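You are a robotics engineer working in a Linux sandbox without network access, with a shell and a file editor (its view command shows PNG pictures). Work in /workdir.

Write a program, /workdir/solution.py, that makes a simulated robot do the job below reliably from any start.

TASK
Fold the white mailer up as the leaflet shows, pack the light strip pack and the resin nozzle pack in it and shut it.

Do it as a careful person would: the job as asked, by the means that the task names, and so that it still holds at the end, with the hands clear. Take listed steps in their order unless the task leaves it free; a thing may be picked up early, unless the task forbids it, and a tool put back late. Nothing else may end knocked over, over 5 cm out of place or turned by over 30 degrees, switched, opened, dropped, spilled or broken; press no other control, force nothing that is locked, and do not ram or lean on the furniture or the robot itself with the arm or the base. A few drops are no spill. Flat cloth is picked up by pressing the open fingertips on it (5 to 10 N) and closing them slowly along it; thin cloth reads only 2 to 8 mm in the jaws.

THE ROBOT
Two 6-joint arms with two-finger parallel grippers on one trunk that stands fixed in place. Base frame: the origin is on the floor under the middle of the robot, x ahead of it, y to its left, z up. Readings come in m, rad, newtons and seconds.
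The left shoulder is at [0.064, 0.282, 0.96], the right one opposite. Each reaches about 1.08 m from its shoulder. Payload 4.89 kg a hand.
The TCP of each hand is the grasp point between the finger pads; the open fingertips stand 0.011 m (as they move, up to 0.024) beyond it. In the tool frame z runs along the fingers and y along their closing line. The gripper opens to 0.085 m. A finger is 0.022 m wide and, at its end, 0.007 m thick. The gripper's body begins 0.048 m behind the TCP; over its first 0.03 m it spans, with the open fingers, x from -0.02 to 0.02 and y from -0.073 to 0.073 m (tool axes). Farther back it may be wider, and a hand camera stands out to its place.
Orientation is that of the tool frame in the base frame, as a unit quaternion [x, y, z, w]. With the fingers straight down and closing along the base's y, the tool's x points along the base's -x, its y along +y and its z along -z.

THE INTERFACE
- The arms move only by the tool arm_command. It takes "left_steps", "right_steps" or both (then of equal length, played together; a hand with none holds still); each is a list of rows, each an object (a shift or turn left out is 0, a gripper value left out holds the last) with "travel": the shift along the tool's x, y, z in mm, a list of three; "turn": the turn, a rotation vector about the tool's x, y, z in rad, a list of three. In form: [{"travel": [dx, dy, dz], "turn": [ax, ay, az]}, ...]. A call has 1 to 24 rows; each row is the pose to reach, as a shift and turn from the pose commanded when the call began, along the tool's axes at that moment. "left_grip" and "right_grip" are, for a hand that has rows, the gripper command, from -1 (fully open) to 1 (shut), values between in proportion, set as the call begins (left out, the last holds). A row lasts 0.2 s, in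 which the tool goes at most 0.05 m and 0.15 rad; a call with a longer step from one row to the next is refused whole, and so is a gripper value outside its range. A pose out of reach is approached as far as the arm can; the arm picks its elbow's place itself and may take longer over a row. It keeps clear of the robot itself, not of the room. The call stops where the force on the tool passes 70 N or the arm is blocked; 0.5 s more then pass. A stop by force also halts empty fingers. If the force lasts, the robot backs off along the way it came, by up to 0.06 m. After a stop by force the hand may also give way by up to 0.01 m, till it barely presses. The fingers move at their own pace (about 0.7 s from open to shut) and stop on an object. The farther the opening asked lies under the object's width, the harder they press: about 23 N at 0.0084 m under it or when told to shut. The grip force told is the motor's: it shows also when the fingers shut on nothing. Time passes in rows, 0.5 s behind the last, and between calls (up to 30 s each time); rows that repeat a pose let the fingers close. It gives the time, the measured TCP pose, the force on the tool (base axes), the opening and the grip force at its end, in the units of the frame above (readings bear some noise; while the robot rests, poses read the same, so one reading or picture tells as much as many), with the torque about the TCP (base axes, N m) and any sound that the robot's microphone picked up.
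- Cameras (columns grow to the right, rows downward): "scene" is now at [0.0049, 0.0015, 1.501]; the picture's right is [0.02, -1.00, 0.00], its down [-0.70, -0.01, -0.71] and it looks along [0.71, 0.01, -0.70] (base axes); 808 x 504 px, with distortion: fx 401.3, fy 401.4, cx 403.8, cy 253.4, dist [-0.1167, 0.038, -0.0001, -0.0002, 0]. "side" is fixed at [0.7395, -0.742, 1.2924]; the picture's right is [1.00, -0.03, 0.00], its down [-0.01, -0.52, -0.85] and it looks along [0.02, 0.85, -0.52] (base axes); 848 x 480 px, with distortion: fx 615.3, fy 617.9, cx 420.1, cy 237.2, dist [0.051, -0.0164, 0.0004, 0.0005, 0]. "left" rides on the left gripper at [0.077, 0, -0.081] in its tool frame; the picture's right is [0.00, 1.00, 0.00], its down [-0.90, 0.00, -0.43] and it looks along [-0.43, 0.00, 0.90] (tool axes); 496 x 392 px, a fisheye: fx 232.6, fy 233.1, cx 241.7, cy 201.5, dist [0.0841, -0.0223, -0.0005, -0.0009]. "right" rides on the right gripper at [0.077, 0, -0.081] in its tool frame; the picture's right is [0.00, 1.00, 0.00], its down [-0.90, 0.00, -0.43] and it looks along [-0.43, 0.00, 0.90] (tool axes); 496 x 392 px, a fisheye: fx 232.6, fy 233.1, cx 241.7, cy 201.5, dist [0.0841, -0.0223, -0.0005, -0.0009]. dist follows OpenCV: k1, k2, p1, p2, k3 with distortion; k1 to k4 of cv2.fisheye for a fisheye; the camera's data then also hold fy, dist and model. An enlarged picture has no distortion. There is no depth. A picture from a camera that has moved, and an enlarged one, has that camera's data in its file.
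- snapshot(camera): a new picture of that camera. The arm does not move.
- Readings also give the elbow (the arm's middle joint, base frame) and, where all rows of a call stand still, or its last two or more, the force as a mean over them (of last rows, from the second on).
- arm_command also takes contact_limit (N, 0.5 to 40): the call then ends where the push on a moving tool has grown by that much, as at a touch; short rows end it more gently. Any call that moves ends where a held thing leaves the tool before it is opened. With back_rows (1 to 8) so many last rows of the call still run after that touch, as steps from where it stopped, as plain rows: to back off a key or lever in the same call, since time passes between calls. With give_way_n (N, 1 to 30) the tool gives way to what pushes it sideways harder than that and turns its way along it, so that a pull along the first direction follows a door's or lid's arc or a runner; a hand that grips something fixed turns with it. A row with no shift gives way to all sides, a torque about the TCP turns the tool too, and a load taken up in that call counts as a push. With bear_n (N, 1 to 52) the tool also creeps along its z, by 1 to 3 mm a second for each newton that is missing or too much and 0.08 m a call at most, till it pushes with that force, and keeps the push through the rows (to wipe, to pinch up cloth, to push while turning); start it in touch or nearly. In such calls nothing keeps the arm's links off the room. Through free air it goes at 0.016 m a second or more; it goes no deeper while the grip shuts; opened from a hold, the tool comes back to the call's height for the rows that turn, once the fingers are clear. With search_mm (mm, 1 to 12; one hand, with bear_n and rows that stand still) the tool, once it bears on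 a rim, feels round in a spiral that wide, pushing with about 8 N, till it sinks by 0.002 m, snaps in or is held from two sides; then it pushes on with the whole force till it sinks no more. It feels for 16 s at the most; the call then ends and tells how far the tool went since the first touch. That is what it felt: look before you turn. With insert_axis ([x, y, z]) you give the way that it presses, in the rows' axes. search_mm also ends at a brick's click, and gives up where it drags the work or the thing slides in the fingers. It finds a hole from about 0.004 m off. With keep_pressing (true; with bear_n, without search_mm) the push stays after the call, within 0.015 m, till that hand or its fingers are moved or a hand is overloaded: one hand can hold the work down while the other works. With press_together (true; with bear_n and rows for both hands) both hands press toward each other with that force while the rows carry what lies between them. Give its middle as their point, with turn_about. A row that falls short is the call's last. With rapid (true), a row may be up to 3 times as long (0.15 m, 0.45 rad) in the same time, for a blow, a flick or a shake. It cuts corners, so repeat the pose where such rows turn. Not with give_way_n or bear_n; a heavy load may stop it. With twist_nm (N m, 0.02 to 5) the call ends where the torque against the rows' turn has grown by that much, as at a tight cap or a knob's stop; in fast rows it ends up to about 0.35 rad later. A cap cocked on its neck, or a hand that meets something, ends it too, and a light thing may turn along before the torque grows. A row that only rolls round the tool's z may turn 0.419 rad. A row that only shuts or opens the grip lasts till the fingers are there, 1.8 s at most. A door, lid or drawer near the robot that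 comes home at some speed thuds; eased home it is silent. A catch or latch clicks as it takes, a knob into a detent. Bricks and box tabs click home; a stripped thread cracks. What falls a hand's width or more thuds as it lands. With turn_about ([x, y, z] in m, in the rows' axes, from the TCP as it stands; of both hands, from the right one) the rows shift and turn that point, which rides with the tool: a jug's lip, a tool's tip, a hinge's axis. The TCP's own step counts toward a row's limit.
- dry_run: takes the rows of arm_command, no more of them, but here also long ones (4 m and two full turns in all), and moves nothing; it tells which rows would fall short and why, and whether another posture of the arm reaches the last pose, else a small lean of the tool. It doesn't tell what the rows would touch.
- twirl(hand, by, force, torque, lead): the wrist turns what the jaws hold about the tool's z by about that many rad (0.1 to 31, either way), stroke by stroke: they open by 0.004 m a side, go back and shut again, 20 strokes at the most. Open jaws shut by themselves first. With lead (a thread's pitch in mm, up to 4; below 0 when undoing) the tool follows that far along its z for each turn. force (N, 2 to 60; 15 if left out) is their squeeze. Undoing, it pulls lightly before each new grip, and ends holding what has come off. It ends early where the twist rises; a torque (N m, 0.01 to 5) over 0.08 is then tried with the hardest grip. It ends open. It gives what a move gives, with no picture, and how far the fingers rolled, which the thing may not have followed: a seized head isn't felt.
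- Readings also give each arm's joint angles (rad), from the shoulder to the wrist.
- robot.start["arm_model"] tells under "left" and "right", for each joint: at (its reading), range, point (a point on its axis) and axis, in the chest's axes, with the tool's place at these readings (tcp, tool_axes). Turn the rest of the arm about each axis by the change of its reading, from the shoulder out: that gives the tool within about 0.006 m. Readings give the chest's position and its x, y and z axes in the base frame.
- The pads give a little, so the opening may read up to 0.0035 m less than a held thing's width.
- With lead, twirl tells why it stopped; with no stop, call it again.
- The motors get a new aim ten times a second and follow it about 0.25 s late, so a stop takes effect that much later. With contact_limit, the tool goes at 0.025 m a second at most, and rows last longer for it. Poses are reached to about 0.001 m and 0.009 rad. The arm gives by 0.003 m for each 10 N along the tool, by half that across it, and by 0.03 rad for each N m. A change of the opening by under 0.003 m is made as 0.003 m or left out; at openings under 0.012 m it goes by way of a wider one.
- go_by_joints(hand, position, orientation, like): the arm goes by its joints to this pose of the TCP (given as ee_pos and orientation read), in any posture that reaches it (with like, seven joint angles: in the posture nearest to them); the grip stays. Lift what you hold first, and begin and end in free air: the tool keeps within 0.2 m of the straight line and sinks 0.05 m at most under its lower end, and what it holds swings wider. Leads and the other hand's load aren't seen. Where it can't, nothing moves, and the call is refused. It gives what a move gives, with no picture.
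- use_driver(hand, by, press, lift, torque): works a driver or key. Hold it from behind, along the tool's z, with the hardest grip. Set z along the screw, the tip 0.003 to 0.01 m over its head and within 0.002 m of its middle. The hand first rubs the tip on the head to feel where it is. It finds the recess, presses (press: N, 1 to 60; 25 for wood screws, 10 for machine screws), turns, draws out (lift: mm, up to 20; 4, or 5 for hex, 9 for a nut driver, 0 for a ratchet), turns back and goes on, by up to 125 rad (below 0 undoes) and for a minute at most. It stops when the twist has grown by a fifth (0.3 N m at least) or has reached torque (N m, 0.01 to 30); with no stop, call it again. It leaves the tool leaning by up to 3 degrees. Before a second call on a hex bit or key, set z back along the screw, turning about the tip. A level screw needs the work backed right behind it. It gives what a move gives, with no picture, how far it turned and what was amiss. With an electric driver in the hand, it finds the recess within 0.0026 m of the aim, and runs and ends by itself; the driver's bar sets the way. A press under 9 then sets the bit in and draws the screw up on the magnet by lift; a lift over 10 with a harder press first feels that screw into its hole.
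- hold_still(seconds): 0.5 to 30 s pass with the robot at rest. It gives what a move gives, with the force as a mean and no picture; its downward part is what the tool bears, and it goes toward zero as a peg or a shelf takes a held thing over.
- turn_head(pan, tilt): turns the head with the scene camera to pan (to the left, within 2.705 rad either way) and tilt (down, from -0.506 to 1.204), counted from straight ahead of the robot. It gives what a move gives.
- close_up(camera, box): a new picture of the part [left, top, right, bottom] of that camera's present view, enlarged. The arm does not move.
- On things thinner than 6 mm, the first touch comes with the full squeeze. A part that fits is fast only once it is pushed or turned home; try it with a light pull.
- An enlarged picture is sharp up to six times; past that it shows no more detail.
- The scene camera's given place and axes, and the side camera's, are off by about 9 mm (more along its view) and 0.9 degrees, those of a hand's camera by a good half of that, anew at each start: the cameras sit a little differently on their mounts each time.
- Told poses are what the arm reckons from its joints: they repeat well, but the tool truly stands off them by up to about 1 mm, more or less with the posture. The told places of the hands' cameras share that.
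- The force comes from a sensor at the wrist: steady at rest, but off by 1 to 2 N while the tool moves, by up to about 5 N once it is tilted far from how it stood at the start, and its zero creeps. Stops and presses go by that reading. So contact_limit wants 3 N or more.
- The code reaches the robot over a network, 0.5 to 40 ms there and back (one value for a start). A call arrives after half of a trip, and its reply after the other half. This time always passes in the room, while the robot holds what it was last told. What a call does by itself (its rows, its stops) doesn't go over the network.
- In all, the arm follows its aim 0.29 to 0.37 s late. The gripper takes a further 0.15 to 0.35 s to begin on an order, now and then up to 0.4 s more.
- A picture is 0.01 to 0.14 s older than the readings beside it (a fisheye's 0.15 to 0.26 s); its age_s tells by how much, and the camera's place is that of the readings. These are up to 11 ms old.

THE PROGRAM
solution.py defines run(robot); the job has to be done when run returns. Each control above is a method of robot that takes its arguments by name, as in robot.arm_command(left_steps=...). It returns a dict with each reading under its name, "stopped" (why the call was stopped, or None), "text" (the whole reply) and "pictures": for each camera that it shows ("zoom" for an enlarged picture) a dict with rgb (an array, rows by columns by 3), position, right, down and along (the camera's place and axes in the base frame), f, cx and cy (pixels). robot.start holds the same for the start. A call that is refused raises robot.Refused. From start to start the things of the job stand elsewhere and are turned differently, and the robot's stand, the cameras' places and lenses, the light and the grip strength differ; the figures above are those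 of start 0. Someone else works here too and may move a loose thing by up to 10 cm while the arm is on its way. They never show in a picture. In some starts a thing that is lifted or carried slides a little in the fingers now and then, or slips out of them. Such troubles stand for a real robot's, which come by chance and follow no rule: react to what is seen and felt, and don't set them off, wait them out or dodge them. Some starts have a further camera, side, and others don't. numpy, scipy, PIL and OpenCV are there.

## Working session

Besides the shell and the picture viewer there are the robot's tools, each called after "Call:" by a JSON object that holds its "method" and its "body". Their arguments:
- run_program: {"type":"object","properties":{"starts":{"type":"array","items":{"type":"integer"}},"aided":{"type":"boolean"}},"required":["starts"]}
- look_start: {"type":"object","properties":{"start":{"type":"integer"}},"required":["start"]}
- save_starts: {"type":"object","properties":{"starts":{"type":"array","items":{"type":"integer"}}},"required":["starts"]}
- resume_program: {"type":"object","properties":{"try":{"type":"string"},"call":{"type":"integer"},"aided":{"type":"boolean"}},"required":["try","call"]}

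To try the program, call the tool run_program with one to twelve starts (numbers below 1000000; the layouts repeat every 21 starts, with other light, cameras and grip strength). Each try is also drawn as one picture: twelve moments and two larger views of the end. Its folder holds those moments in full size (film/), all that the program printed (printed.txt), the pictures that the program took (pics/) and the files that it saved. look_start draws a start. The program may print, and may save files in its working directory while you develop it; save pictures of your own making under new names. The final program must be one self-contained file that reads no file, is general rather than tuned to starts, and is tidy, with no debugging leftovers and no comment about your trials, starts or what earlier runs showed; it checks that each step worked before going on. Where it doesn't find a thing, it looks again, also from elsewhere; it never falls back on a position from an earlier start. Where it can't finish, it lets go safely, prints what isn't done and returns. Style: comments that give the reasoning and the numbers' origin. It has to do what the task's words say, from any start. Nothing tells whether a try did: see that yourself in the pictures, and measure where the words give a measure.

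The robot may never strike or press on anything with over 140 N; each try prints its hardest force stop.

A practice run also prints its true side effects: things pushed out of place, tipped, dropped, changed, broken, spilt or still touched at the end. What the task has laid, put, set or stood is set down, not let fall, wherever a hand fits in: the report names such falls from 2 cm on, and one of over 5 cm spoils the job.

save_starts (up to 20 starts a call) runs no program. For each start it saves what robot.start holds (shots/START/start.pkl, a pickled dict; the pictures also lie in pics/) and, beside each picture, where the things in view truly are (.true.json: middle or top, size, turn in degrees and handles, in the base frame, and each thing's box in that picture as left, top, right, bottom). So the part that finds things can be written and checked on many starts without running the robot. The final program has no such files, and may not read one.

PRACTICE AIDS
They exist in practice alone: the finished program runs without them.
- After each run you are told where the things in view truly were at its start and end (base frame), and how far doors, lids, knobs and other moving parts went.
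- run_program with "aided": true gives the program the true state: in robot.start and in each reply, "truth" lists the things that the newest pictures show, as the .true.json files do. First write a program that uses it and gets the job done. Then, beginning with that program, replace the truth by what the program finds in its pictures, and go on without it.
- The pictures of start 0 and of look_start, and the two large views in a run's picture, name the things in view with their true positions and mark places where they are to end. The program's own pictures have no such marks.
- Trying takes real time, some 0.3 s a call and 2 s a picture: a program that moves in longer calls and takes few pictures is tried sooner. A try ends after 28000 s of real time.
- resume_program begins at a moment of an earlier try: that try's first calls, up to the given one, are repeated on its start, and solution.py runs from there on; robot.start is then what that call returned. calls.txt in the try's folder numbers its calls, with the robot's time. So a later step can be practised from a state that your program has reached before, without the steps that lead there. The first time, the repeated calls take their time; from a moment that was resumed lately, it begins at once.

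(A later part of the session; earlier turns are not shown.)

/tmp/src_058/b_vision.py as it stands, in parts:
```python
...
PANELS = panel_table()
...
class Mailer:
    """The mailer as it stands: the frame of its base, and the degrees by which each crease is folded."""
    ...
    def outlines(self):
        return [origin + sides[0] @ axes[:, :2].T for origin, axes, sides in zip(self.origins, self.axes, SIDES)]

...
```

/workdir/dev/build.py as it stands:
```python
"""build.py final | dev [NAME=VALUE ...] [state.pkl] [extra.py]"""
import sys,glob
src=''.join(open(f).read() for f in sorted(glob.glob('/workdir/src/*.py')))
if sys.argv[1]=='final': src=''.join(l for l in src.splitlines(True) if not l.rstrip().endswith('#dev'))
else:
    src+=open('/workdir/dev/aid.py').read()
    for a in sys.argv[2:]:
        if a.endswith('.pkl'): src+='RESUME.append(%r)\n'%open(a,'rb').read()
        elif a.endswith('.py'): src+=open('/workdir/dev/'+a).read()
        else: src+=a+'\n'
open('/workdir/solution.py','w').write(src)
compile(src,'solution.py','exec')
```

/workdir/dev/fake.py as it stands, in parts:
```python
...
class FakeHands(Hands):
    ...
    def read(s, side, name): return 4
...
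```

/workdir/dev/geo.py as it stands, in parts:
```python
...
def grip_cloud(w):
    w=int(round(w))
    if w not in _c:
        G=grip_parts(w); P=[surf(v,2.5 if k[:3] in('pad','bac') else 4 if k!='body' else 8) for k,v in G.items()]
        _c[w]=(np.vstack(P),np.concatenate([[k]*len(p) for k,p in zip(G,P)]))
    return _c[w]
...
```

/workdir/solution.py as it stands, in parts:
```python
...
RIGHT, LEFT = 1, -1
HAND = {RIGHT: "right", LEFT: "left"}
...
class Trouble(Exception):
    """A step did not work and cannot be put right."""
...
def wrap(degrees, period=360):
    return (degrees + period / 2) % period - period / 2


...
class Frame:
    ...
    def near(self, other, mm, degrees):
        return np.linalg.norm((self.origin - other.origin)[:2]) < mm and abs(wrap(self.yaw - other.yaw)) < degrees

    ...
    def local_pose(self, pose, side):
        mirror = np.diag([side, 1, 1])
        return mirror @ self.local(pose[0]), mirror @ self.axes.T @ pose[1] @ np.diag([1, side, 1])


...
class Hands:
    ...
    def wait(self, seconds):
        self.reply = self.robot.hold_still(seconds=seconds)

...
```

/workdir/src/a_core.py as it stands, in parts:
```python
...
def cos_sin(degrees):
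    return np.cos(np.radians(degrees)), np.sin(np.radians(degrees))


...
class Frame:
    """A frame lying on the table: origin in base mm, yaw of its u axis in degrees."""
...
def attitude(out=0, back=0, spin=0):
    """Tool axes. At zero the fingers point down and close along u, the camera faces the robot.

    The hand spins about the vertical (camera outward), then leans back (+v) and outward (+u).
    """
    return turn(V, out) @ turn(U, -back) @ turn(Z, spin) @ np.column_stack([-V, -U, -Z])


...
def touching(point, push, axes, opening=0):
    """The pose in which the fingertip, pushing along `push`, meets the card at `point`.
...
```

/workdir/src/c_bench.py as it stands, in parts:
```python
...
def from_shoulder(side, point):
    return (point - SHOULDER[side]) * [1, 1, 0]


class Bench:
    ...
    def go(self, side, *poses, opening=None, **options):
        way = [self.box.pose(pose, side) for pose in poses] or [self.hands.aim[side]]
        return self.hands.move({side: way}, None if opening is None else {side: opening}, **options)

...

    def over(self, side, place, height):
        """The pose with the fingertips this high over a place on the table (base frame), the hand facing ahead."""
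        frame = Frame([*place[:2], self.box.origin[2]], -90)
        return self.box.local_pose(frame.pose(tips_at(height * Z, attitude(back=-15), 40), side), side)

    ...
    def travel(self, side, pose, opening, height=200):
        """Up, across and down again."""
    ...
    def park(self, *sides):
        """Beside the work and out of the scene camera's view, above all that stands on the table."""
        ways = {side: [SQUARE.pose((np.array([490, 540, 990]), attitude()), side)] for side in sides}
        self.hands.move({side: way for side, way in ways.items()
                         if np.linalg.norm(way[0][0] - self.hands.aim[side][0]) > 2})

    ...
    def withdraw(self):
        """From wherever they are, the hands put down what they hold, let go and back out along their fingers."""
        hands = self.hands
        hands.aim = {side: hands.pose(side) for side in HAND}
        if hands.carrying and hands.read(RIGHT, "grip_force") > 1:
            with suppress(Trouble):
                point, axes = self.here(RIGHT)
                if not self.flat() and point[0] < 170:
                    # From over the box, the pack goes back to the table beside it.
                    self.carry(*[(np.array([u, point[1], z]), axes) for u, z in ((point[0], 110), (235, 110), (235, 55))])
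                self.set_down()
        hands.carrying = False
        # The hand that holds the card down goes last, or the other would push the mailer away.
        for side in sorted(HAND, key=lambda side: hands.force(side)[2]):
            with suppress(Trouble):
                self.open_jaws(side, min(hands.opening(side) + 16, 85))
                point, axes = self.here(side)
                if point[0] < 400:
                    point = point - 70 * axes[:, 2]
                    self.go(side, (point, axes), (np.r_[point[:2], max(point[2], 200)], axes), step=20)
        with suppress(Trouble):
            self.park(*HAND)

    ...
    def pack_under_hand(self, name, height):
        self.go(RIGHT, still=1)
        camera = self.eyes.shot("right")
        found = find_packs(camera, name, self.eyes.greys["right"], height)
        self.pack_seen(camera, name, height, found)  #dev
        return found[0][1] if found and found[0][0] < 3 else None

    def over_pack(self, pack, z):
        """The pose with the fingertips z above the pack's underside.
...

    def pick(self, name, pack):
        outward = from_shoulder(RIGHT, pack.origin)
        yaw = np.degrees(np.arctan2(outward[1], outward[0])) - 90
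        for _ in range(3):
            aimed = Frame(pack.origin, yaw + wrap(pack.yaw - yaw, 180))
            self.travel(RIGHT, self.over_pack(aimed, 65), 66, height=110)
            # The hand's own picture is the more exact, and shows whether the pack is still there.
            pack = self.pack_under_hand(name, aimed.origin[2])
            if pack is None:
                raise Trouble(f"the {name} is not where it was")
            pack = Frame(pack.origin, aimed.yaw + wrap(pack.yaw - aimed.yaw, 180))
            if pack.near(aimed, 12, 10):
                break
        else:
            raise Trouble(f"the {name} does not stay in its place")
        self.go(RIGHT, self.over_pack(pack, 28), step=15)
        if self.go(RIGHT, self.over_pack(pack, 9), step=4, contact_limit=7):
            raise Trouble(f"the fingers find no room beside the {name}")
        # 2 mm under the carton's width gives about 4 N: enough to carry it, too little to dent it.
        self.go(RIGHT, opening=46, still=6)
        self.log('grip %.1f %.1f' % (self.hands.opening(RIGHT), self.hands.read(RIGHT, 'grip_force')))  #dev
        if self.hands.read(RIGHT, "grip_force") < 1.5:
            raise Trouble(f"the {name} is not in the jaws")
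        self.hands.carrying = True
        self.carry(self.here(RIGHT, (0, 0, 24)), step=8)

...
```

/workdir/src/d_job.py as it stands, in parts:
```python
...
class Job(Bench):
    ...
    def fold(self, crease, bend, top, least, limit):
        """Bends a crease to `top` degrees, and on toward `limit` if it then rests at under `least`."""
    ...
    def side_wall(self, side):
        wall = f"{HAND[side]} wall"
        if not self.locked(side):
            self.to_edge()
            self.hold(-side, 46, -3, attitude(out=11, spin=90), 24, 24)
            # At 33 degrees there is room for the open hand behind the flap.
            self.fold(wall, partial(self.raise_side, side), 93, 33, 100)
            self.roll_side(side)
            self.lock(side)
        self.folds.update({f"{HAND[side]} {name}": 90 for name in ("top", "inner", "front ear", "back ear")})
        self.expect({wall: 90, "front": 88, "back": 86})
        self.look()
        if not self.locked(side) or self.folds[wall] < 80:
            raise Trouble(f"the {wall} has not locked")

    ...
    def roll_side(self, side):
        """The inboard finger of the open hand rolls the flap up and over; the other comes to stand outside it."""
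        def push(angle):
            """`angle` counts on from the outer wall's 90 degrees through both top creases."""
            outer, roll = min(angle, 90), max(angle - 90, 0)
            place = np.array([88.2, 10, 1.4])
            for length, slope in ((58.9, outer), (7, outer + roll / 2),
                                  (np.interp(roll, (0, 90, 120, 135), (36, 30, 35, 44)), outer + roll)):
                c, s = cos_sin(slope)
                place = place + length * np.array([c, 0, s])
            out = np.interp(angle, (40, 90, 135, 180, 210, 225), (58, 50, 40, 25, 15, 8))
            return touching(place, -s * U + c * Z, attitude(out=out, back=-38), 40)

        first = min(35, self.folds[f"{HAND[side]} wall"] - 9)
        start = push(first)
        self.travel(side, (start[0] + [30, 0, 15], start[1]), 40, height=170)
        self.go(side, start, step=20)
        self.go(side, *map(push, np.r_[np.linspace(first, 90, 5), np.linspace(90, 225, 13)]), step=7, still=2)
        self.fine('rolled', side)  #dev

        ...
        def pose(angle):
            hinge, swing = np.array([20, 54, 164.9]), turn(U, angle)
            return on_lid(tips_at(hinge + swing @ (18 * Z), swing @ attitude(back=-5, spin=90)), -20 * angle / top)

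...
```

```bash
cd /workdir; cat > /tmp/t6.py <<'EOF'
exec(open('/workdir/dev/fake.py').read())
import geo
C, N = geo.grip_cloud(40)
def push(angle, out):
    outer, roll = min(angle, 90), max(angle - 90, 0)
    place = np.array([88.2, 10, 1.4])
    for length, slope in ((58.9, outer), (7, outer + roll / 2), (np.interp(roll, (0, 90, 120, 135), (36, 30, 35, 44)), outer + roll)):
        c, s = cos_sin(slope); place = place + length * np.array([c, 0, s])
    return touching(place, -s * U + c * Z, attitude(out=out, back=-38), 40)
for wall in (47, 42):
  M = Mailer(Frame([0,0,0],0), {'right wall': wall, 'front':88,'back':86,'right front ear':88,'right back ear':88})
  # flap points
  pts=[]
  for name,o in zip(PANELS, M.outlines()):
    if name in ('right wall','right top','right inner'):
        for a in np.linspace(0,1,30):
            for b in np.linspace(0,1,30):
                pts.append((o[0]*(1-a)+o[len(o)//2-1 if len(o)==4 else 2]*a)*(1-b)+(o[-1]*(1-a)+o[2 if len(o)==4 else 3]*a)*b)
  T=cKDTree(np.array(pts))
  for first in (35, 38, 41):
    for out in (58, 54, 50, 46):
        p,R = push(first,out); X = p + C@R.T
        over = X[X[:,1]>-26]
        k=over[:,2].argmin()
        d=T.query(X)[0]; 
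        print(wall, first,out,'low over table %.1f'%over[k,2], N[X[:,1]>-26][k], over[k].round(), 'flap gap %.1f'%d.min(), N[d.argmin()], 'knuckle etc %.1f'%d[~np.isin(N,['pad','back','backing'])].min())
print(set(N))
EOF
python3 /tmp/t6.py; sed -n 1,60p dev/geo.py
```

```text
47 35 58 low over table 0.0 coupler- [234. -24.   0.] flap gap 11.7 coupler+ knuckle etc 11.7
47 35 54 low over table 2.7 pad- [196.   6.   3.] flap gap 9.4 coupler+ knuckle etc 9.4
47 35 50 low over table 3.7 pad- [199.   6.   4.] flap gap 7.2 coupler+ knuckle etc 7.2
47 35 46 low over table 4.9 pad- [203.   5.   5.] flap gap 5.1 coupler+ knuckle etc 5.1
47 38 58 low over table 4.7 coupler- [232. -24.   5.] flap gap 7.9 coupler+ knuckle etc 7.9
47 38 54 low over table 7.5 pad- [193.   7.   7.] flap gap 5.1 coupler+ knuckle etc 5.1
47 38 50 low over table 8.6 pad- [197.   6.   9.] flap gap 2.9 coupler+ knuckle etc 2.9
47 38 46 low over table 9.8 pad- [200.   5.  10.] flap gap 1.1 coupler+ knuckle etc 1.1
47 41 58 low over table 9.3 coupler- [229. -23.   9.] flap gap 6.2 coupler+ knuckle etc 6.2
47 41 54 low over table 12.0 pad- [191.   8.  12.] flap gap 3.9 follower+ knuckle etc 3.9
47 41 50 low over table 13.3 pad- [194.   7.  13.] flap gap 1.4 coupler+ knuckle etc 1.4
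47 41 46 low over table 14.6 pad- [197.   6.  15.] flap gap 0.5 coupler+ knuckle etc 0.5
42 35 58 low over table 0.0 coupler- [234. -24.   0.] flap gap 3.1 coupler+ knuckle etc 3.1
42 35 54 low over table 2.7 pad- [196.   6.   3.] flap gap 1.7 coupler+ knuckle etc 1.7
42 35 50 low over table 3.7 pad- [199.   6.   4.] flap gap 0.7 follower+ knuckle etc 0.7
42 35 46 low over table 4.9 pad- [203.   5.   5.] flap gap 0.6 coupler+ knuckle etc 0.6
42 38 58 low over table 4.7 coupler- [232. -24.   5.] flap gap 2.4 follower+ knuckle etc 2.4
42 38 54 low over table 7.5 pad- [193.   7.   7.] flap gap 0.9 follower+ knuckle etc 0.9
42 38 50 low over table 8.6 pad- [197.   6.   9.] flap gap 0.8 coupler+ knuckle etc 0.8
42 38 46 low over table 9.8 pad- [200.   5.  10.] flap gap 0.9 coupler+ knuckle etc 0.9
42 41 58 low over table 9.3 coupler- [229. -23.   9.] flap gap 2.0 follower+ knuckle etc 2.0
42 41 54 low over table 12.0 pad- [191.   8.  12.] flap gap 1.6 follower+ knuckle etc 1.6
42 41 50 low over table 13.3 pad- [194.   7.  13.] flap gap 1.2 follower+ knuckle etc 1.2
42 41 46 low over table 14.6 pad- [197.   6.  15.] flap gap 0.2 follower+ knuckle etc 0.2
{np.str_('pad+'), np.str_('link+'), np.str_('follower+'), np.str_('body'), np.str_('driver+'), np.str_('palm'), np.str_('cam'), np.str_('stalk'), np.str_('box'), np.str_('follower-'), np.str_('backing+'), np.str_('coupler-'), np.str_('driver-'), np.str_('link-'), np.str_('backing-'), np.str_('pad-'), np.str_('coupler+')}
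import numpy as np, cv2, pickle
from scipy.spatial.transform import Rotation as Rot
from scipy.spatial import ConvexHull, cKDTree
def _r(ax,a): return Rot.from_rotvec(np.asarray(ax,float)*a).as_matrix()
def mx(P): return [(-u,v) for u,v in P]
def my(P): return [(u,-v) for u,v in P]
def sym(P): return P+mx(P)[::-1]
EAR=[(84.8,57.2),(130.3,57.3),(134.2,61.3),(134.2,94.7),(109.3,109),(84.8,111.6)]
WING=[(77.1,114.5),(88.7,118),(100.6,125.8),(114.5,141.6),(126.5,160),(126.5,193.2),(77.1,210.3)]
OUT=[(88.2,-54),(93,-55.4),(147.1,-55.4),(147.1,55.4),(93,55.4),(88.2,54)]
TOP=[(147.1,-51.5),(154.1,-51.5),(154.1,51.5),(147.1,51.5)]
INN=[(154.1,-51.5),(210.1,-48.2),(210.1,48.2),(154.1,51.5)]
PAN={'base':(None,None,None,[(-88.2,-54),(88.2,-54),(88.2,54),(-88.2,54)]),
 'front':('base',(0,-54),(-1,0),sym([(84.8,-54),(84.8,-113.2)])),
 'back':('base',(0,54),(1,0),sym([(84.8,54),(84.8,113.2)])),
 'lid':('back',(0,113.2),(1,0),sym([(77.1,113.2),(77.1,217.5)])),
 'tuck':('lid',(0,217.5),(1,0),sym([(72.2,217.5),(72.2,250),(66.3,264.4),(52,270.3)]))}
for s,n in ((1,'R'),(-1,'L')):
    f=(lambda P:P) if s>0 else mx
    PAN[n+'fe']=('front',(s*84.8,0),(0,-s),f(my(EAR))); PAN[n+'be']=('back',(s*84.8,0),(0,-s),f(EAR))
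    PAN[n+'wing']=('lid',(s*77.1,0),(0,-s),f(WING)); PAN[n+'out']=('base',(s*88.2,0),(0,-s),f(OUT))
    PAN[n+'top']=(n+'out',(s*147.1,0),(0,-s),f(TOP)); PAN[n+'in']=(n+'top',(s*154.1,0),(0,-s),f(INN))
def frames(A):
    T={'base':(np.eye(3),np.array([0,0,1.4]))}
    for n,(par,p,ax,_) in PAN.items():
        if par is None: continue
        R,t=T[par]; Q=_r((*ax,0),np.radians(A.get(n,0))); p=np.array([*p,0.])
        T[n]=(R@Q,t+R@(p-Q@p))
    return T
def poly_sdf(P,Q):
    P=np.asarray(P,float); a=P; b=np.roll(P,-1,0); e=b-a
    w=Q[:,None,:]-a; t=np.clip((w*e).sum(-1)/(e*e).sum(-1),0,1)
    d=np.linalg.norm(w-t[...,None]*e,axis=-1).min(1)
    cr=e[:,0]*w[...,1]-e[:,1]*w[...,0]
    return np.where((cr>=0).all(1)|(cr<=0).all(1),-d,d)
def panel_dist(n,T,X):
    R,t=T[n]; L=(X-t)@R; a=poly_sdf(PAN[n][3],L[:,:2]); b=np.abs(L[:,2])-1.4
    return np.hypot(np.maximum(a,0),np.maximum(b,0))+np.minimum(np.maximum(a,b),0)
def boxv(x,y,z): return np.array([(a,b,c) for a in x for b in y for c in z],float)
def prism(yz,hx): return np.array([(s*hx,y,z) for y,z in yz for s in (-1,1)],float)
def bar(a,b,r,hx): return prism([(p[0]+r*np.cos(t),p[1]+r*np.sin(t)) for p in (a,b) for t in np.arange(8)*np.pi/4],hx)
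def tipz(w): return -77.5+np.sqrt(57.5**2-(w/2-5.6)**2)+44.3
def grip_parts(w):
    G={}; tz=tipz(w); h=w/2
    ang=np.arcsin((37-0)/57.5)-np.arcsin((h-5.6)/57.5)
    kn=np.array([30.6,-83.5])+31.8*np.array([np.cos(ang-0.13),np.sin(ang-0.13)])
    for s,n in ((1,'+'),(-1,'-')):
        m=np.array([1,s,1.])
        G['pad'+n]=boxv((-11,11),(h,h+6.5),(tz-37.5,tz))*m
        G['backing'+n]=prism([(h+6,tz-6),(h+10,tz-6),(h+12.5,tz-10),(h+12.5,tz-38),(h+6,tz-38)],7.5)*m
        G['follower'+n]=bar((h+7.6,tz-44.3),(h+25.6,tz-50.8),6,14)*m
        G['link'+n]=bar((13.2,-77.5),(h+7.6,tz-44.3),6,17.5)*m
        G['coupler'+n]=bar(kn,(h+25.6,tz-50.8),6,15)*m
        G['driver'+n]=bar((30.6,-83.5),kn,7,6)*m
    G['palm']=prism([(-22,-48.5),(22,-48.5),(41,-78),(37,-100),(-37,-100),(-41,-78)],19.5)
    cyl=lambda r,z0,z1:np.array([(r*np.cos(t),r*np.sin(t),z) for t in np.arange(16)*np.pi/8 for z in (z0,z1)])
    G['body']=cyl(38,-98,-190)
    G['box']=boxv((-54,-31),(-14,14),(-120,-81))
    G['cam']=np.array([(x,y,z) for x,z in ((63,-92),(86,-82),(97,-105),(74,-116)) for y in (-13,13)],float)
    G['stalk']=np.array([(x,y,z) for x,z in ((36,-126),(36,-116),(72,-110),(70,-100)) for y in (-5,5)],float)
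```

```bash
cd /workdir; grep -n -i -B3 -A12 "trouble" runs/059_start6/full.log | cut -c1-220 | head -120; grep -n -i "trouble" runs/059_start12/full.log runs/059_start17/full.log | cut -c1-260
```

```text
88-  resin nozzle pack #303 true [301. 201.   9.] -79 t0 ['0.5 [299.6 199.9] -79']
89-  resin nozzle pack #306 true [301. 201.   9.] -79 t0 ['0.4 [300.7 199.7] -79']
90-  grip 47.7 2.6: #310 t=612 [304 202  15] F [ 0  1 10] w48 box [1 0 2] -0 t0 
91:TROUBLE the pack has slipped out of the jaws ['pack_in:1413', 'pick:1029', 'carry:1034']
92:  trouble: #312 t=614 [304 200  33] F [0 0 0] w46 box [1 0 2] -0 t0 
93-== pack the resin nozzle pack #316 t=623 real 911 
94-  look #317 0.88 moved [1 0] 0.1 | box [0 0 2] -1 t0  | 
95-  share resin nozzle pack 0.0
96-  share light strip pack 0.098
97-  look #321 0.72 moved [0 0] -0.0 | box [0 0 2] -1 t0  | 
98-  resin nozzle pack #330 true [341. 246.   9.] -81 t0 ['0.4 [339.7 246.4] -81']
99-  resin nozzle pack #333 true [341. 246.   9.] -81 t0 ['0.4 [341.5 245.5] -80']
100-  grip 48.0 6.4: #337 t=652 [344 246   9] F [0 0 0] w48 box [0 0 2] -1 t0 
101-  resin nozzle pack #341 true [175. -10.  34.] -1 t3 ['1.7 [173.4 -10.6] 2']
102-  look #342 0.88 moved [0 0] 0.0 | box [0 0 2] -1 t0  | 
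103-  resin nozzle pack #349 true [-20.   2.  12.] 0 t0 ['11.2 [-27.6 -13.8] -89']
104-  look #351 0.89 moved [0 0] -0.0 | box [0 0 2] -1 t0  | 
runs/059_start12/full.log:6:TROUBLE the fingers find no room beside the light strip pack ['lay_out:1137', 'to_edge:1117', 'bring_to:956', 'clear_packs:1076', 'pick:1022']
runs/059_start12/full.log:7:  trouble: #25 t=30 [246 102  16] F [0 0 1] w66 box [2 0 1] 0 t0 
runs/059_start17/full.log:7:TROUBLE the pack has slipped out of the jaws ['lay_out:1137', 'to_edge:1117', 'bring_to:956', 'clear_packs:1076', 'pick:1029', 'carry:1034']
runs/059_start17/full.log:8:  trouble: #28 t=34 [228 185  33] F [1 0 0] w46 box [-1  0  1] -1 t0 
```

```bash
cd /workdir; python3 - <<'EOF'
import re
p='src/c_bench.py'; s=open(p).read()
old=s[s.index('    def pick(self, name, pack):'):s.index("        # 2 mm under the carton's width")]
new='''    def pick(self, name, pack):
        outward = from_shoulder(RIGHT, pack.origin)
        yaw = np.degrees(np.arctan2(outward[1], outward[0])) - 90
        pack = Frame(pack.origin, yaw + wrap(pack.yaw - yaw, 180))
        # The hand's own pictures are the more exact, and show whether the pack is still there on the way down.
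        heights = [65, 30]
        for _ in range(8):
            aimed = pack
            self.travel(RIGHT, self.over_pack(aimed, heights[0]), 66, height=110 if heights[0] > 30 else 0)
            pack = self.pack_under_hand(name, aimed.origin[2])
            if pack is None:
                raise Trouble(f"the {name} is not where it was")
            pack = Frame(pack.origin, aimed.yaw + wrap(pack.yaw - aimed.yaw, 180))
            heights = heights[1:] if pack.near(aimed, 12, 10) else [65, 30]
            if not heights:
                break
        else:
            raise Trouble(f"the {name} does not stay in its place")
        self.go(RIGHT, self.over_pack(pack, 25), step=15)
        lowest = self.over_pack(pack, 9)
        if self.go(RIGHT, lowest, step=4, contact_limit=7) or self.short_of(RIGHT, lowest) > 3:
            raise Trouble(f"the fingers find no room beside the {name}")
'''
s=s.replace(old,new)
s=s.replace('''    def over(self, side, place, height):''','''    def short_of(self, side, pose):
        return np.linalg.norm(self.box.local_pose(self.hands.pose(side), side)[0] - pose[0])

    def over(self, side, place, height):''')
s=s.replace('''        with suppress(Trouble):
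            self.park(*HAND)

''','''        with suppress(Trouble):
            self.park(*HAND)
            hands.wait(0.5)
        hands.aim = {side: hands.pose(side) for side in HAND}

''')
open(p,'w').write(s)
p='src/d_job.py'; s=open(p).read()
s=s.replace('''            # At 33 degrees there is room for the open hand behind the flap.
            self.fold(wall, partial(self.raise_side, side), 93, 33, 100)''','''            # At 43 degrees there is room for the open hand between the flap and the table.
            self.fold(wall, partial(self.raise_side, side), 93, 43, 100)''')
s=s.replace("(58, 50, 40, 25, 15, 8))","(55, 50, 40, 25, 15, 8))").replace('first = min(35, self.folds[f"{HAND[side]} wall"] - 9)','first = 39')
s=s.replace('''        first = 39
        start = push(first)
''','''        start = push(39)
''').replace("np.r_[np.linspace(first, 90, 5), np.linspace(90, 225, 13)]","np.r_[np.linspace(39, 90, 5), np.linspace(90, 225, 13)]")
open(p,'w').write(s)
EOF
python3 dev/build.py final; python3 /tmp/t1.py | cut -c1-170; grep -n "def roll_side" -A22 solution.py | tail -8
```

```text
1651
end_walls/crease_back/hold | hands  | table (np.float64(2.1), 'left', 'pad+', [-51.0, 108.0, 2.0])
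end_walls/crease_back/let_go | hands  | table (np.float64(10.8), 'left', 'pad+', [-51.0, 108.0, 11.0])
end_walls/press_base | hands  | table (np.float64(4.0), 'right', 'pad+', [2.0, 34.0, 4.0])
end_walls/front_wall/overbend | hands (np.float64(29.0), 'coupler+', 'pad-') | table 
end_walls/hold_flap/hold | hands  | table (np.float64(3.0), 'left', 'pad+', [-193.0, 43.0, 3.0])
end_walls/let_go | hands  | table (np.float64(11.8), 'left', 'pad+', [-193.0, 43.0, 12.0])
ears/hold_flap/hold | hands  | table (np.float64(3.0), 'left', 'pad+', [-193.0, 43.0, 3.0])
ears/ear | hands  | table (np.float64(6.0), 'left', 'pad+', [-129.0, 68.0, 6.0])
ears/let_go | hands  | table (np.float64(11.8), 'left', 'pad+', [-193.0, 43.0, 12.0])
side_wall/hold/feel_to | hands  | table (np.float64(9.9), 'left', 'pad+', [-57.0, 15.0, 10.0])
side_wall/hold | hands  | table (np.float64(1.9), 'left', 'pad+', [-57.0, 15.0, 2.0])
side_wall/raise_side/reach_under | hands  | table (np.float64(8.4), 'left', 'pad-', [-180.0, -30.0, -34.0])
side_wall/raise_side | hands  | table (np.float64(7.4), 'left', 'pad+', [-191.0, -29.0, 1.0])
side_wall/roll_side | hands  | table (np.float64(8.7), 'left', 'pad+', [-192.0, 8.0, 9.0])
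side_wall/lock | hands (np.float64(23.2), 'box', 'coupler-') | table (np.float64(0.2), 'left', 'pad+', [-91.0, 9.0, 0.0])
side_wall/lock/bear | hands  | table (np.float64(0.2), 'left', 'pad+', [-89.0, 9.0, 0.0])
side_wall/lock/let_go | hands  | table (np.float64(10.7), 'left', 'pad+', [-57.0, 15.0, 11.0])
side_wall/lock/square_walls | hands  | table (np.float64(-1.0), 'right', 'pad+', [86.0, -1.0, -1.0])
side_wall/lock/unclamp | hands  | table (np.float64(1.3), 'left', 'pad+', [-103.0, 8.0, 1.0])
pack_in/pick | hands  | table (np.float64(5.8), 'right', 'pad+', [306.0, 90.0, 6.0])
pack_in/pick/carry | hands  | table (np.float64(11.8), 'right', 'pad+', [306.0, 90.0, 12.0])
pack_in/set_down | hands  | table (np.float64(2.8), 'right', 'pad+', [-43.0, -6.0, 3.0])
pack_in/nudge | hands  | table (np.float64(6.2), 'right', 'pad+', [-24.0, -6.0, 6.0])
1317-        self.go(side, start, step=20)
1318-        self.go(side, *map(push, np.r_[np.linspace(39, 90, 5), np.linspace(90, 225, 13)]), step=7, still=2)
1319-
1320-    def lock(self, side):
1321-        """The jaws draw the inner wall upright, and the palm presses the top strip till the tabs click."""
1322-        self.clicks_before[side] = self.hands.clicks
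1323-        # Leaning 38 degrees, the palm meets the 62 mm high wall before the fingertips meet the base.
1324-        axes = attitude(back=-38)
```

Call:
{"method": "run_program", "body": {"starts": [105,106,107,108,109,110,111,112,113,114,115,116]}}

```text
start 105: the program ran to its end; ended at 100 s after 76 calls; force stops 0; side effects: none; picture: runs/063_start105/film.png
truly, at the start (base frame, m): white mailer middle [0.756, 0.07, 0.731], turned -129.0 degrees; light strip pack middle [0.754, -0.207, 0.738], turned -160.0 degrees; white mailer inside top [0.759, 0.067, 0.733], turned -129.0 degrees; resin nozzle pack middle [0.916, -0.22, 0.738], turned -143.0 degrees; white mailer front wall middle [0.691, 0.122, 0.731], turned to 0.0 degrees (shut 90.0, open 0.0); white mailer left front ear middle [0.759, 0.206, 0.731], turned to -0.0 degrees (shut 90.0, open 0.0); white mailer right front ear middle [0.624, 0.036, 0.731], turned to -0.0 degrees (shut 90.0, open 0.0); white mailer left outer wall middle [0.83, 0.162, 0.731], turned to -0.0 degrees (shut 90.0, open 0.0); white mailer right outer wall middle [0.683, -0.022, 0.731], turned to -0.0 degrees (shut 90.0, open 0.0); white mailer left wall top middle [0.85, 0.188, 0.731], turned to 0.0 degrees (shut 90.0, open 0.0); white mailer right wall top middle [0.662, -0.048, 0.731], turned to 0.0 degrees (shut 90.0, open 0.0); white mailer right inner wall middle [0.642, -0.073, 0.731], turned to 0.0 degrees (shut 90.0, open 0.0); white mailer left inner wall middle [0.87, 0.213, 0.731], turned to 0.0 degrees (shut 90.0, open 0.0); white mailer back wall middle [0.821, 0.018, 0.731], turned to -0.0 degrees (shut 90.0, open 0.0); white mailer left back ear middle [0.888, 0.104, 0.731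], turned to 0.0 degrees (shut 90.0, open 0.0); white mailer right back ear middle [0.753, -0.066, 0.731], turned to 0.0 degrees (shut 90.0, open 0.0)
truly, at the end (base frame, m): white mailer middle [0.756, 0.07, 0.731], turned -129.0 degrees; light strip pack middle [0.754, -0.207, 0.738], turned -160.0 degrees; white mailer inside top [0.759, 0.067, 0.733], turned -129.0 degrees; resin nozzle pack middle [0.916, -0.22, 0.738], turned -143.0 degrees; water bottle middle [0.36, -0.7, 0.976], turned -180.0 degrees; blue polish bottle middle [0.67, 0.725, 0.767], turned -90.0 degrees; white paint jar middle [0.48, -0.71, 0.69], turned -105.0 degrees; duster middle [0.836, 0.466, 0.746], its own corners [[0.791, 0.57, 0.733], [0.886, 0.51, 0.733], [0.779, 0.372, 0.733], [0.861, 0.462, 0.747]], 27% lying open; rinsing glass middle [0.36, -0.84, 0.938], turned -180.0 degrees; white mailer left front ear middle [0.759, 0.206, 0.731], turned to -0.0 degrees (shut 90.0, open 0.0)
truly, parts that move: white mailer front wall turns from 90 (shut) to 0 (open) degrees: 0 at the start, 0 to 0 on the way, 0 at the end; white mailer left front ear turns from 90 (shut) to 0 (open) degrees: -0 at the start, -0 to -0 on the way, -0 at the end; white mailer right front ear turns from 90 (shut) to 0 (open) degrees: -0 at the start, -0 to -0 on the way, -0 at the end; white mailer left outer wall turns from 90 (shut) to 0 (open) degrees: -0 at the start, -0 to -0 on the way, -0 at the end; white mailer right outer wall turns from 90 (shut) to 0 (open) degrees: -0 at the start, -0 to -0 on the way, -0 at the end; white mailer left wall top turns from 90 (shut) to 0 (open) degrees: 0 at the start, 0 to 0 on the way, 0 at the end; white mailer right wall top turns from 90 (shut) to 0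 (open) degrees: 0 at the start, 0 to 0 on the way, 0 at the end; white mailer right inner wall turns from 90 (shut) to 0 (open) degrees: 0 at the start, 0 to 0 on the way, 0 at the end
While trying to lay the blank at the table's edge: the resin nozzle pack is not where it was.
While trying to lay the blank at the table's edge: the resin nozzle pack is not where it was.
While trying to lay the blank at the table's edge: the resin nozzle pack is not where it was.
While trying to lay the blank at the table's edge: the resin nozzle pack is not where it was.
Not done: lay the blank at the table's edge; fold the front and back walls; fold the right ears; fold the left ears; fold and lock the left wall; fold and lock the right wall; pack the light strip pack; pack the resin nozzle pack; fold the lid's right wing; fold the lid's left wing; shut the lid

start 106: the program ran to its end; ended at 93 s after 72 calls; force stops 0; side effects: none; picture: runs/063_start106/film.png
truly, at the start (base frame, m): white mailer middle [0.734, -0.133, 0.731], turned -78.0 degrees; light strip pack middle [0.812, -0.469, 0.738], turned 142.0 degrees; white mailer inside top [0.738, -0.132, 0.733], turned -78.0 degrees; resin nozzle pack middle [0.942, -0.374, 0.738], turned -49.0 degrees; white mailer left inner wall middle [0.696, 0.046, 0.731], turned to 0.0 degrees (shut 90.0, open 0.0); white mailer left wall top middle [0.703, 0.015, 0.731], turned to 0.0 degrees (shut 90.0, open 0.0); white mailer left outer wall middle [0.709, -0.018, 0.731], turned to -0.0 degrees (shut 90.0, open 0.0); white mailer left front ear middle [0.631, -0.044, 0.731], turned to -0.0 degrees (shut 90.0, open 0.0); white mailer left back ear middle [0.792, -0.009, 0.731], turned to 0.0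 degrees (shut 90.0, open 0.0); white mailer front wall middle [0.653, -0.15, 0.731], turned to -0.0 degrees (shut 90.0, open 0.0); white mailer back wall middle [0.816, -0.115, 0.731], turned to -0.0 degrees (shut 90.0, open 0.0); white mailer left lid wing middle [0.876, -0.001, 0.731], turned to 0.0 degrees (shut 90.0, open 0.0); water bottle middle [0.41, -0.85, 0.976], turned -180.0 degrees; white mailer lid middle [0.896, -0.098, 0.731], turned to -0.0 degrees (shut 90.0, open 0.0); white mailer right front ear middle [0.677, -0.256, 0.731], turned to -0.0 degrees (shut 90.0, open 0.0); white mailer right outer wall middle [0.759, -0.248, 0.731], turned to -0.0 degrees (shut 90.0, open 0.0)
truly, at the end (base frame, m): white mailer middle [0.734, -0.133, 0.731], turned -78.0 degrees; light strip pack middle [0.812, -0.469, 0.738], turned 142.0 degrees; white mailer inside top [0.738, -0.132, 0.733], turned -78.0 degrees; resin nozzle pack middle [0.942, -0.374, 0.738], turned -49.0 degrees; blue polish bottle middle [0.72, 0.575, 0.767], turned -90.0 degrees; white mailer right front ear middle [0.677, -0.256, 0.731], turned to -0.0 degrees (shut 90.0, open 0.0); white mailer right inner wall middle [0.773, -0.312, 0.731], turned to 0.0 degrees (shut 90.0, open 0.0); white mailer right wall top middle [0.766, -0.28, 0.731], turned to 0.0 degrees (shut 90.0, open 0.0); white mailer right outer wall middle [0.759, -0.248, 0.731], turned to -0.0 degrees (shut 90.0, open 0.0); white mailer front wall middle [0.653, -0.15, 0.731], turned to -0.0 degrees (shut 90.0, open 0.0)
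truly, parts that move: white mailer left inner wall turns from 90 (shut) to 0 (open) degrees: 0 at the start, 0 to 0 on the way, 0 at the end; white mailer left wall top turns from 90 (shut) to 0 (open) degrees: 0 at the start, 0 to 0 on the way, 0 at the end; white mailer left outer wall turns from 90 (shut) to 0 (open) degrees: -0 at the start, -0 to -0 on the way, -0 at the end; white mailer left front ear turns from 90 (shut) to 0 (open) degrees: -0 at the start, -0 to -0 on the way, -0 at the end; white mailer left back ear turns from 90 (shut) to 0 (open) degrees: 0 at the start, 0 to 0 on the way, 0 at the end; white mailer front wall turns from 90 (shut) to 0 (open) degrees: -0 at the start, -0 to -0 on the way, -0 at the end; white mailer back wall turns from 90 (shut) to 0 (open) degrees: -0 at the start, -0 to -0 on the way, -0 at the end; white mailer left lid wing turns from 90 (shut) to 0 (open) degrees: 0 at the start, 0 to 0 on the way, 0 at the end
While trying to lay the blank at the table's edge: the resin nozzle pack is not where it was.
While trying to lay the blank at the table's edge: the resin nozzle pack is not where it was.
While trying to lay the blank at the table's edge: the resin nozzle pack is not where it was.
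While trying to lay the blank at the table's edge: the resin nozzle pack is not where it was.
Not done: lay the blank at the table's edge; fold the front and back walls; fold the right ears; fold the left ears; fold and lock the left wall; fold and lock the right wall; pack the light strip pack; pack the resin nozzle pack; fold the lid's right wing; fold the lid's left wing; shut the lid

start 107: the program ran to its end; ended at 770 s after 402 calls; force stops 0; side effects: none; picture: runs/063_start107/film.png
truly, at the start (base frame, m): white mailer middle [0.776, -0.029, 0.731], turned -122.0 degrees; light strip pack middle [0.639, -0.374, 0.738], turned -86.0 degrees; white mailer inside top [0.779, -0.031, 0.733], turned -122.0 degrees; resin nozzle pack middle [0.87, -0.323, 0.738], turned 178.0 degrees; white mailer right inner wall middle [0.679, -0.184, 0.731], turned to 0.0 degrees (shut 90.0, open 0.0); white mailer right wall top middle [0.696, -0.157, 0.731], turned to 0.0 degrees (shut 90.0, open 0.0); white mailer right back ear middle [0.788, -0.164, 0.731], turned to 0.0 degrees (shut 90.0, open 0.0); white mailer right outer wall middle [0.714, -0.129, 0.731], turned to -0.0 degrees (shut 90.0, open 0.0); white mailer right lid wing middle [0.865, -0.2, 0.731], turned to 0.0 degrees (shut 90.0, open 0.0); white mailer right front ear middle [0.649, -0.077, 0.731], turned to -0.0 degrees (shut 90.0, open 0.0); white mailer front wall middle [0.705, 0.015, 0.731], turned to 0.0 degrees (shut 90.0, open 0.0); white mailer left front ear middle [0.764, 0.107, 0.731], turned to -0.0 degrees (shut 90.0, open 0.0); white mailer back wall middle [0.847, -0.073, 0.731], turned to -0.0 degrees (shut 90.0, open 0.0); white mailer lid middle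 [0.916, -0.116, 0.731], turned to -0.0 degrees (shut 90.0, open 0.0); white mailer left outer wall middle [0.839, 0.071, 0.731], turned to -0.0 degrees (shut 90.0, open 0.0)
truly, at the end (base frame, m): white mailer middle [0.69, -0.005, 0.731], turned -90.0 degrees; light strip pack middle [0.685, -0.05, 0.741], turned 179.0 degrees; white mailer inside top [0.694, -0.005, 0.733], turned -90.0 degrees; resin nozzle pack middle [0.87, -0.323, 0.738], turned 178.0 degrees; water bottle middle [0.36, -0.75, 0.976], turned -180.0 degrees; blue polish bottle middle [0.67, 0.675, 0.767], turned -90.0 degrees; duster middle [0.836, 0.416, 0.746], its own corners [[0.791, 0.52, 0.733], [0.886, 0.46, 0.733], [0.779, 0.322, 0.733], [0.861, 0.412, 0.747]], 27% lying open; rinsing glass middle [0.36, -0.89, 0.938], turned -180.0 degrees
truly, parts that move: white mailer right inner wall turns from 90 (shut) to 0 (open) degrees: 0 at the start, 0 to 109.6 on the way, 89.5 at the end; white mailer right wall top turns from 90 (shut) to 0 (open) degrees: 0 at the start, -0.1 to 99.5 on the way, 89.8 at the end; white mailer right back ear turns from 90 (shut) to 0 (open) degrees: 0 at the start, -19.1 to 147 on the way, 89.5 at the end; white mailer right outer wall turns from 90 (shut) to 0 (open) degrees: -0 at the start, -0 to 90.4 on the way, 89.5 at the end; white mailer right lid wing turns from 90 (shut) to 0 (open) degrees: 0 at the start, 0 to 0 on the way, 0 at the end; white mailer right front ear turns from 90 (shut) to 0 (open) degrees: -0 at the start, -25.6 to 146.8 on the way, 89.5 at the end; white mailer front wall turns from 90 (shut) to 0 (open) degrees: 0 at the start, 0 to 145.6 on the way, 89.4 at the end; white mailer left front ear turns from 90 (shut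) to 0 (open) degrees: -0 at the start, -25.6 to 145.7 on the way, 89.5 at the end
While trying to pack the resin nozzle pack: the resin nozzle pack is not where it was.
While trying to pack the resin nozzle pack: the resin nozzle pack is not where it was.
While trying to pack the resin nozzle pack: the resin nozzle pack is not where it was.
While trying to pack the resin nozzle pack: the resin nozzle pack is not where it was.
Not done: pack the resin nozzle pack; fold the lid's right wing; fold the lid's left wing; shut the lid

start 108: the program ran to its end; ended at 831 s after 419 calls; force stops 0; side effects: none; picture: runs/063_start108/film.png
truly, at the start (base frame, m): white mailer middle [0.764, -0.078, 0.731], turned -68.0 degrees; light strip pack middle [0.959, -0.217, 0.738], turned -127.0 degrees; white mailer inside top [0.767, -0.076, 0.733], turned -68.0 degrees; resin nozzle pack middle [0.935, -0.358, 0.738], turned 127.0 degrees; white mailer left inner wall middle [0.696, 0.092, 0.731], turned to 0.0 degrees (shut 90.0, open 0.0); white mailer left wall top middle [0.708, 0.062, 0.731], turned to 0.0 degrees (shut 90.0, open 0.0); white mailer left outer wall middle [0.72, 0.032, 0.731], turned to -0.0 degrees (shut 90.0, open 0.0); white mailer left front ear middle [0.647, -0.007, 0.731], turned to -0.0 degrees (shut 90.0, open 0.0); white mailer left back ear middle [0.8, 0.053, 0.731], turned to 0.0 degrees (shut 90.0, open 0.0); water bottle middle [0.41, -0.75, 0.976], turned -180.0 degrees; white mailer right front ear middle [0.727, -0.209, 0.731], turned to -0.0 degrees (shut 90.0, open 0.0); white mailer front wall middle [0.686, -0.109, 0.731], turned to 0.0 degrees (shut 90.0, open 0.0); white mailer left lid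 wing middle [0.882, 0.075, 0.731], turned to 0.0 degrees (shut 90.0, open 0.0); white mailer back wall middle [0.841, -0.047, 0.731], turned to -0.0 degrees (shut 90.0, open 0.0); white mailer right inner wall middle [0.831, -0.248, 0.731], turned to 0.0 degrees (shut 90.0, open 0.0)
truly, at the end (base frame, m): white mailer middle [0.702, 0.002, 0.731], turned -90.0 degrees; light strip pack middle [0.703, -0.046, 0.741], turned 180.0 degrees; white mailer inside top [0.706, 0.002, 0.733], turned -90.0 degrees; resin nozzle pack middle [0.853, -0.364, 0.738], turned 126.0 degrees; water bottle middle [0.41, -0.75, 0.976], turned -180.0 degrees; blue polish bottle middle [0.72, 0.675, 0.767], turned -90.0 degrees; duster middle [0.886, 0.416, 0.746], its own corners [[0.841, 0.52, 0.733], [0.936, 0.46, 0.733], [0.829, 0.322, 0.733], [0.911, 0.412, 0.747]], 27% lying open
truly, parts that move: white mailer left inner wall turns from 90 (shut) to 0 (open) degrees: 0 at the start, 0 to 116.3 on the way, 88.4 at the end; white mailer left wall top turns from 90 (shut) to 0 (open) degrees: 0 at the start, -0.3 to 92.3 on the way, 90.9 at the end; white mailer left outer wall turns from 90 (shut) to 0 (open) degrees: -0 at the start, -0 to 91.9 on the way, 89.5 at the end; white mailer left front ear turns from 90 (shut) to 0 (open) degrees: -0 at the start, -16.7 to 147.5 on the way, 89.5 at the end; white mailer left back ear turns from 90 (shut) to 0 (open) degrees: 0 at the start, -14.4 to 146.3 on the way, 89.5 at the end; white mailer right front ear turns from 90 (shut) to 0 (open) degrees: -0 at the start, -16.7 to 146.3 on the way, 89.5 at the end; white mailer front wall turns from 90 (shut) to 0 (open) degrees: 0 at the start, 0 to 142.3 on the way, 89.5 at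 the end; white mailer left lid wing turns from 90 (shut) to 0 (open) degrees: 0 at the start, 0 to 0.2 on the way, 0.2 at the end
While trying to pack the resin nozzle pack: the resin nozzle pack is not where it was.
While trying to pack the resin nozzle pack: the resin nozzle pack is not where it was.
While trying to pack the resin nozzle pack: the resin nozzle pack is not where it was.
While trying to pack the resin nozzle pack: the resin nozzle pack is not where it was.
Not done: pack the resin nozzle pack; fold the lid's right wing; fold the lid's left wing; shut the lid

start 109: the program ran to its end; ended at 845 s after 424 calls; force stops 0; side effects: none; picture: runs/063_start109/film.png
truly, at the start (base frame, m): white mailer middle [0.755, -0.037, 0.731], turned -114.0 degrees; light strip pack middle [0.83, -0.289, 0.738], turned -50.0 degrees; white mailer inside top [0.759, -0.039, 0.733], turned -114.0 degrees; resin nozzle pack middle [0.96, -0.273, 0.738], turned 54.0 degrees; white mailer front wall middle [0.68, -0.003, 0.731], turned to 0.0 degrees (shut 90.0, open 0.0); white mailer right inner wall middle [0.679, -0.204, 0.731], turned to 0.0 degrees (shut 90.0, open 0.0); white mailer left front ear middle [0.725, 0.095, 0.731], turned to -0.0 degrees (shut 90.0, open 0.0); white mailer right wall top middle [0.693, -0.175, 0.731], turned to 0.0 degrees (shut 90.0, open 0.0); white mailer right front ear middle [0.635, -0.102, 0.731], turned to -0.0 degrees (shut 90.0, open 0.0); white mailer right outer wall middle [0.706, -0.145, 0.731], turned to -0.0 degrees (shut 90.0, open 0.0); white mailer left outer wall middle [0.804, 0.07, 0.731], turned to -0.0 degrees (shut 90.0, open 0.0); white mailer left wall top middle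 [0.818, 0.1, 0.731], turned to 0.0 degrees (shut 90.0, open 0.0); white mailer right back ear middle [0.785, -0.17, 0.731], turned to 0.0 degrees (shut 90.0, open 0.0); water bottle middle [0.36, -0.7, 0.976], turned -180.0 degrees; white mailer left inner wall middle [0.831, 0.129, 0.731], turned to 0.0 degrees (shut 90.0, open 0.0)
truly, at the end (base frame, m): white mailer middle [0.69, 0.048, 0.731], turned -90.0 degrees; light strip pack middle [0.691, 0.0, 0.741], turned -1.0 degrees; white mailer inside top [0.694, 0.048, 0.733], turned -90.0 degrees; resin nozzle pack middle [0.965, -0.276, 0.738], turned 55.0 degrees; water bottle middle [0.36, -0.7, 0.976], turned -180.0 degrees; blue polish bottle middle [0.67, 0.725, 0.767], turned -90.0 degrees; white paint jar cap middle [0.48, -0.71, 0.707], turned -105.0 degrees; white paint jar middle [0.48, -0.71, 0.69], turned -105.0 degrees; duster middle [0.836, 0.466, 0.746], its own corners [[0.791, 0.57, 0.733], [0.886, 0.51, 0.733], [0.779, 0.372, 0.733], [0.861, 0.462, 0.747]], 27% lying open; white mailer left lid wing middle [0.754, 0.147, 0.842], turned to 0.2 degrees (shut 90.0, open 0.0); white mailer left wall top middle [0.689, 0.133, 0.791], turned to 87.2 degrees (shut 90.0, open 0.0); white mailer left front ear middle [0.659, 0.133, 0.76], turned to 89.5 degrees (shut 90.0, open 0.0); white mailer left outer wall middle [0.689, 0.136, 0.761], turned to 89.5 degrees (shut 90.0, open 0.0)
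truly, parts that move: white mailer front wall turns from 90 (shut) to 0 (open) degrees: 0 at the start, 0 to 144.8 on the way, 89.4 at the end; white mailer right inner wall turns from 90 (shut) to 0 (open) degrees: 0 at the start, 0 to 109.4 on the way, 87.7 at the end; white mailer left front ear turns from 90 (shut) to 0 (open) degrees: -0 at the start, -23.6 to 145.4 on the way, 89.5 at the end; white mailer right wall top turns from 90 (shut) to 0 (open) degrees: 0 at the start, -0.1 to 99.5 on the way, 91.6 at the end; white mailer right front ear turns from 90 (shut) to 0 (open) degrees: -0 at the start, -23.6 to 147.2 on the way, 89.5 at the end; white mailer right outer wall turns from 90 (shut) to 0 (open) degrees: -0 at the start, -0 to 90.4 on the way, 89.5 at the end; white mailer left outer wall turns from 90 (shut) to 0 (open) degrees: -0 at the start, -0.1 to 91.5 on the way, 89.5 at the end; white mailer left wall top turns from 90 (shut) to 0 (open) degrees: 0 at the start, -0.2 to 88.5 on the way, 87.2 at the end
While trying to pack the resin nozzle pack: the resin nozzle pack is not in the jaws.
While trying to pack the resin nozzle pack: the pack has slipped out of the jaws.
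While trying to pack the resin nozzle pack: the resin nozzle pack is not in the jaws.
While trying to pack the resin nozzle pack: the resin nozzle pack is not in the jaws.
Not done: pack the resin nozzle pack; fold the lid's right wing; fold the lid's left wing; shut the lid

start 110: the program ran to its end; ended at 876 s after 410 calls; force stops 0; side effects: none; picture: runs/063_start110/film.png
truly, at the start (base frame, m): white mailer middle [0.755, 0.022, 0.731], turned -100.0 degrees; light strip pack middle [0.656, -0.266, 0.738], turned 21.0 degrees; white mailer inside top [0.759, 0.021, 0.733], turned -100.0 degrees; resin nozzle pack middle [0.849, -0.305, 0.738], turned -70.0 degrees; white mailer right inner wall middle [0.722, -0.158, 0.731], turned to 0.0 degrees (shut 90.0, open 0.0); white mailer left front ear middle [0.694, 0.144, 0.731], turned to -0.0 degrees (shut 90.0, open 0.0); white mailer right wall top middle [0.728, -0.126, 0.731], turned to 0.0 degrees (shut 90.0, open 0.0); white mailer right front ear middle [0.654, -0.07, 0.731], turned to -0.0 degrees (shut 90.0, open 0.0); white mailer right outer wall middle [0.733, -0.094, 0.731], turned to -0.0 degrees (shut 90.0, open 0.0); white mailer front wall middle [0.673, 0.037, 0.731], turned to 0.0 degrees (shut 90.0, open 0.0); white mailer left outer wall middle [0.776, 0.138, 0.731], turned to -0.0 degrees (shut 90.0, open 0.0); white mailer left wall top middle [0.782, 0.17, 0.731], turned to 0.0 degrees (shut 90.0, open 0.0); white mailer left inner wall middle [0.788, 0.202, 0.731], turned to 0.0 degrees (shut 90.0, open 0.0); white mailer right back ear middle [0.816, -0.1, 0.731], turned to 0.0 degrees (shut 90.0, open 0.0); white mailer left back ear middle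 [0.855, 0.114, 0.731], turned to 0.0 degrees (shut 90.0, open 0.0); white mailer back wall middle [0.837, 0.007, 0.731], turned to -0.0 degrees (shut 90.0, open 0.0)
truly, at the end (base frame, m): white mailer middle [0.701, 0.049, 0.731], turned -90.0 degrees; light strip pack middle [0.701, 0.003, 0.741], turned 0.0 degrees; white mailer inside top [0.705, 0.049, 0.733], turned -90.0 degrees; resin nozzle pack middle [0.702, 0.069, 0.741], turned 0.0 degrees; water bottle middle [0.36, -0.7, 0.976], turned -180.0 degrees; water bottle cap middle [0.36, -0.7, 1.051], turned 180.0 degrees; blue polish bottle middle [0.67, 0.725, 0.767], turned -90.0 degrees; white paint jar middle [0.48, -0.71, 0.69], turned -105.0 degrees; duster middle [0.836, 0.466, 0.746], its own corners [[0.791, 0.57, 0.733], [0.886, 0.51, 0.733], [0.779, 0.372, 0.733], [0.861, 0.462, 0.747]], 27% lying open; rinsing glass middle [0.36, -0.84, 0.938], turned -180.0 degrees; white mailer left wall top middle [0.701, 0.134, 0.791], turned to 88.4 degrees (shut 90.0, open 0.0); white mailer left front ear middle [0.67, 0.134, 0.76], turned to 89.5 degrees (shut 90.0, open 0.0); white mailer left outer wall middle [0.701, 0.137, 0.761], turned to 89.5 degrees (shut 90.0, open 0.0)
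truly, parts that move: white mailer right inner wall turns from 90 (shut) to 0 (open) degrees: 0 at the start, 0 to 108.4 on the way, 88.6 at the end; white mailer left front ear turns from 90 (shut) to 0 (open) degrees: -0 at the start, -19.4 to 148.3 on the way, 89.5 at the end; white mailer right wall top turns from 90 (shut) to 0 (open) degrees: 0 at the start, -0.1 to 99.5 on the way, 90.7 at the end; white mailer right front ear turns from 90 (shut) to 0 (open) degrees: -0 at the start, -19.4 to 149 on the way, 89.5 at the end; white mailer right outer wall turns from 90 (shut) to 0 (open) degrees: -0 at the start, -0 to 90.4 on the way, 89.5 at the end; white mailer front wall turns from 90 (shut) to 0 (open) degrees: 0 at the start, 0 to 143.3 on the way, 89.3 at the end; white mailer left outer wall turns from 90 (shut) to 0 (open) degrees: -0 at the start, -0 to 91.4 on the way, 89.5 at the end; white mailer left wall top turns from 90 (shut) to 0 (open) degrees: 0 at the start, -0.2 to 89.8 on the way, 88.4 at the end
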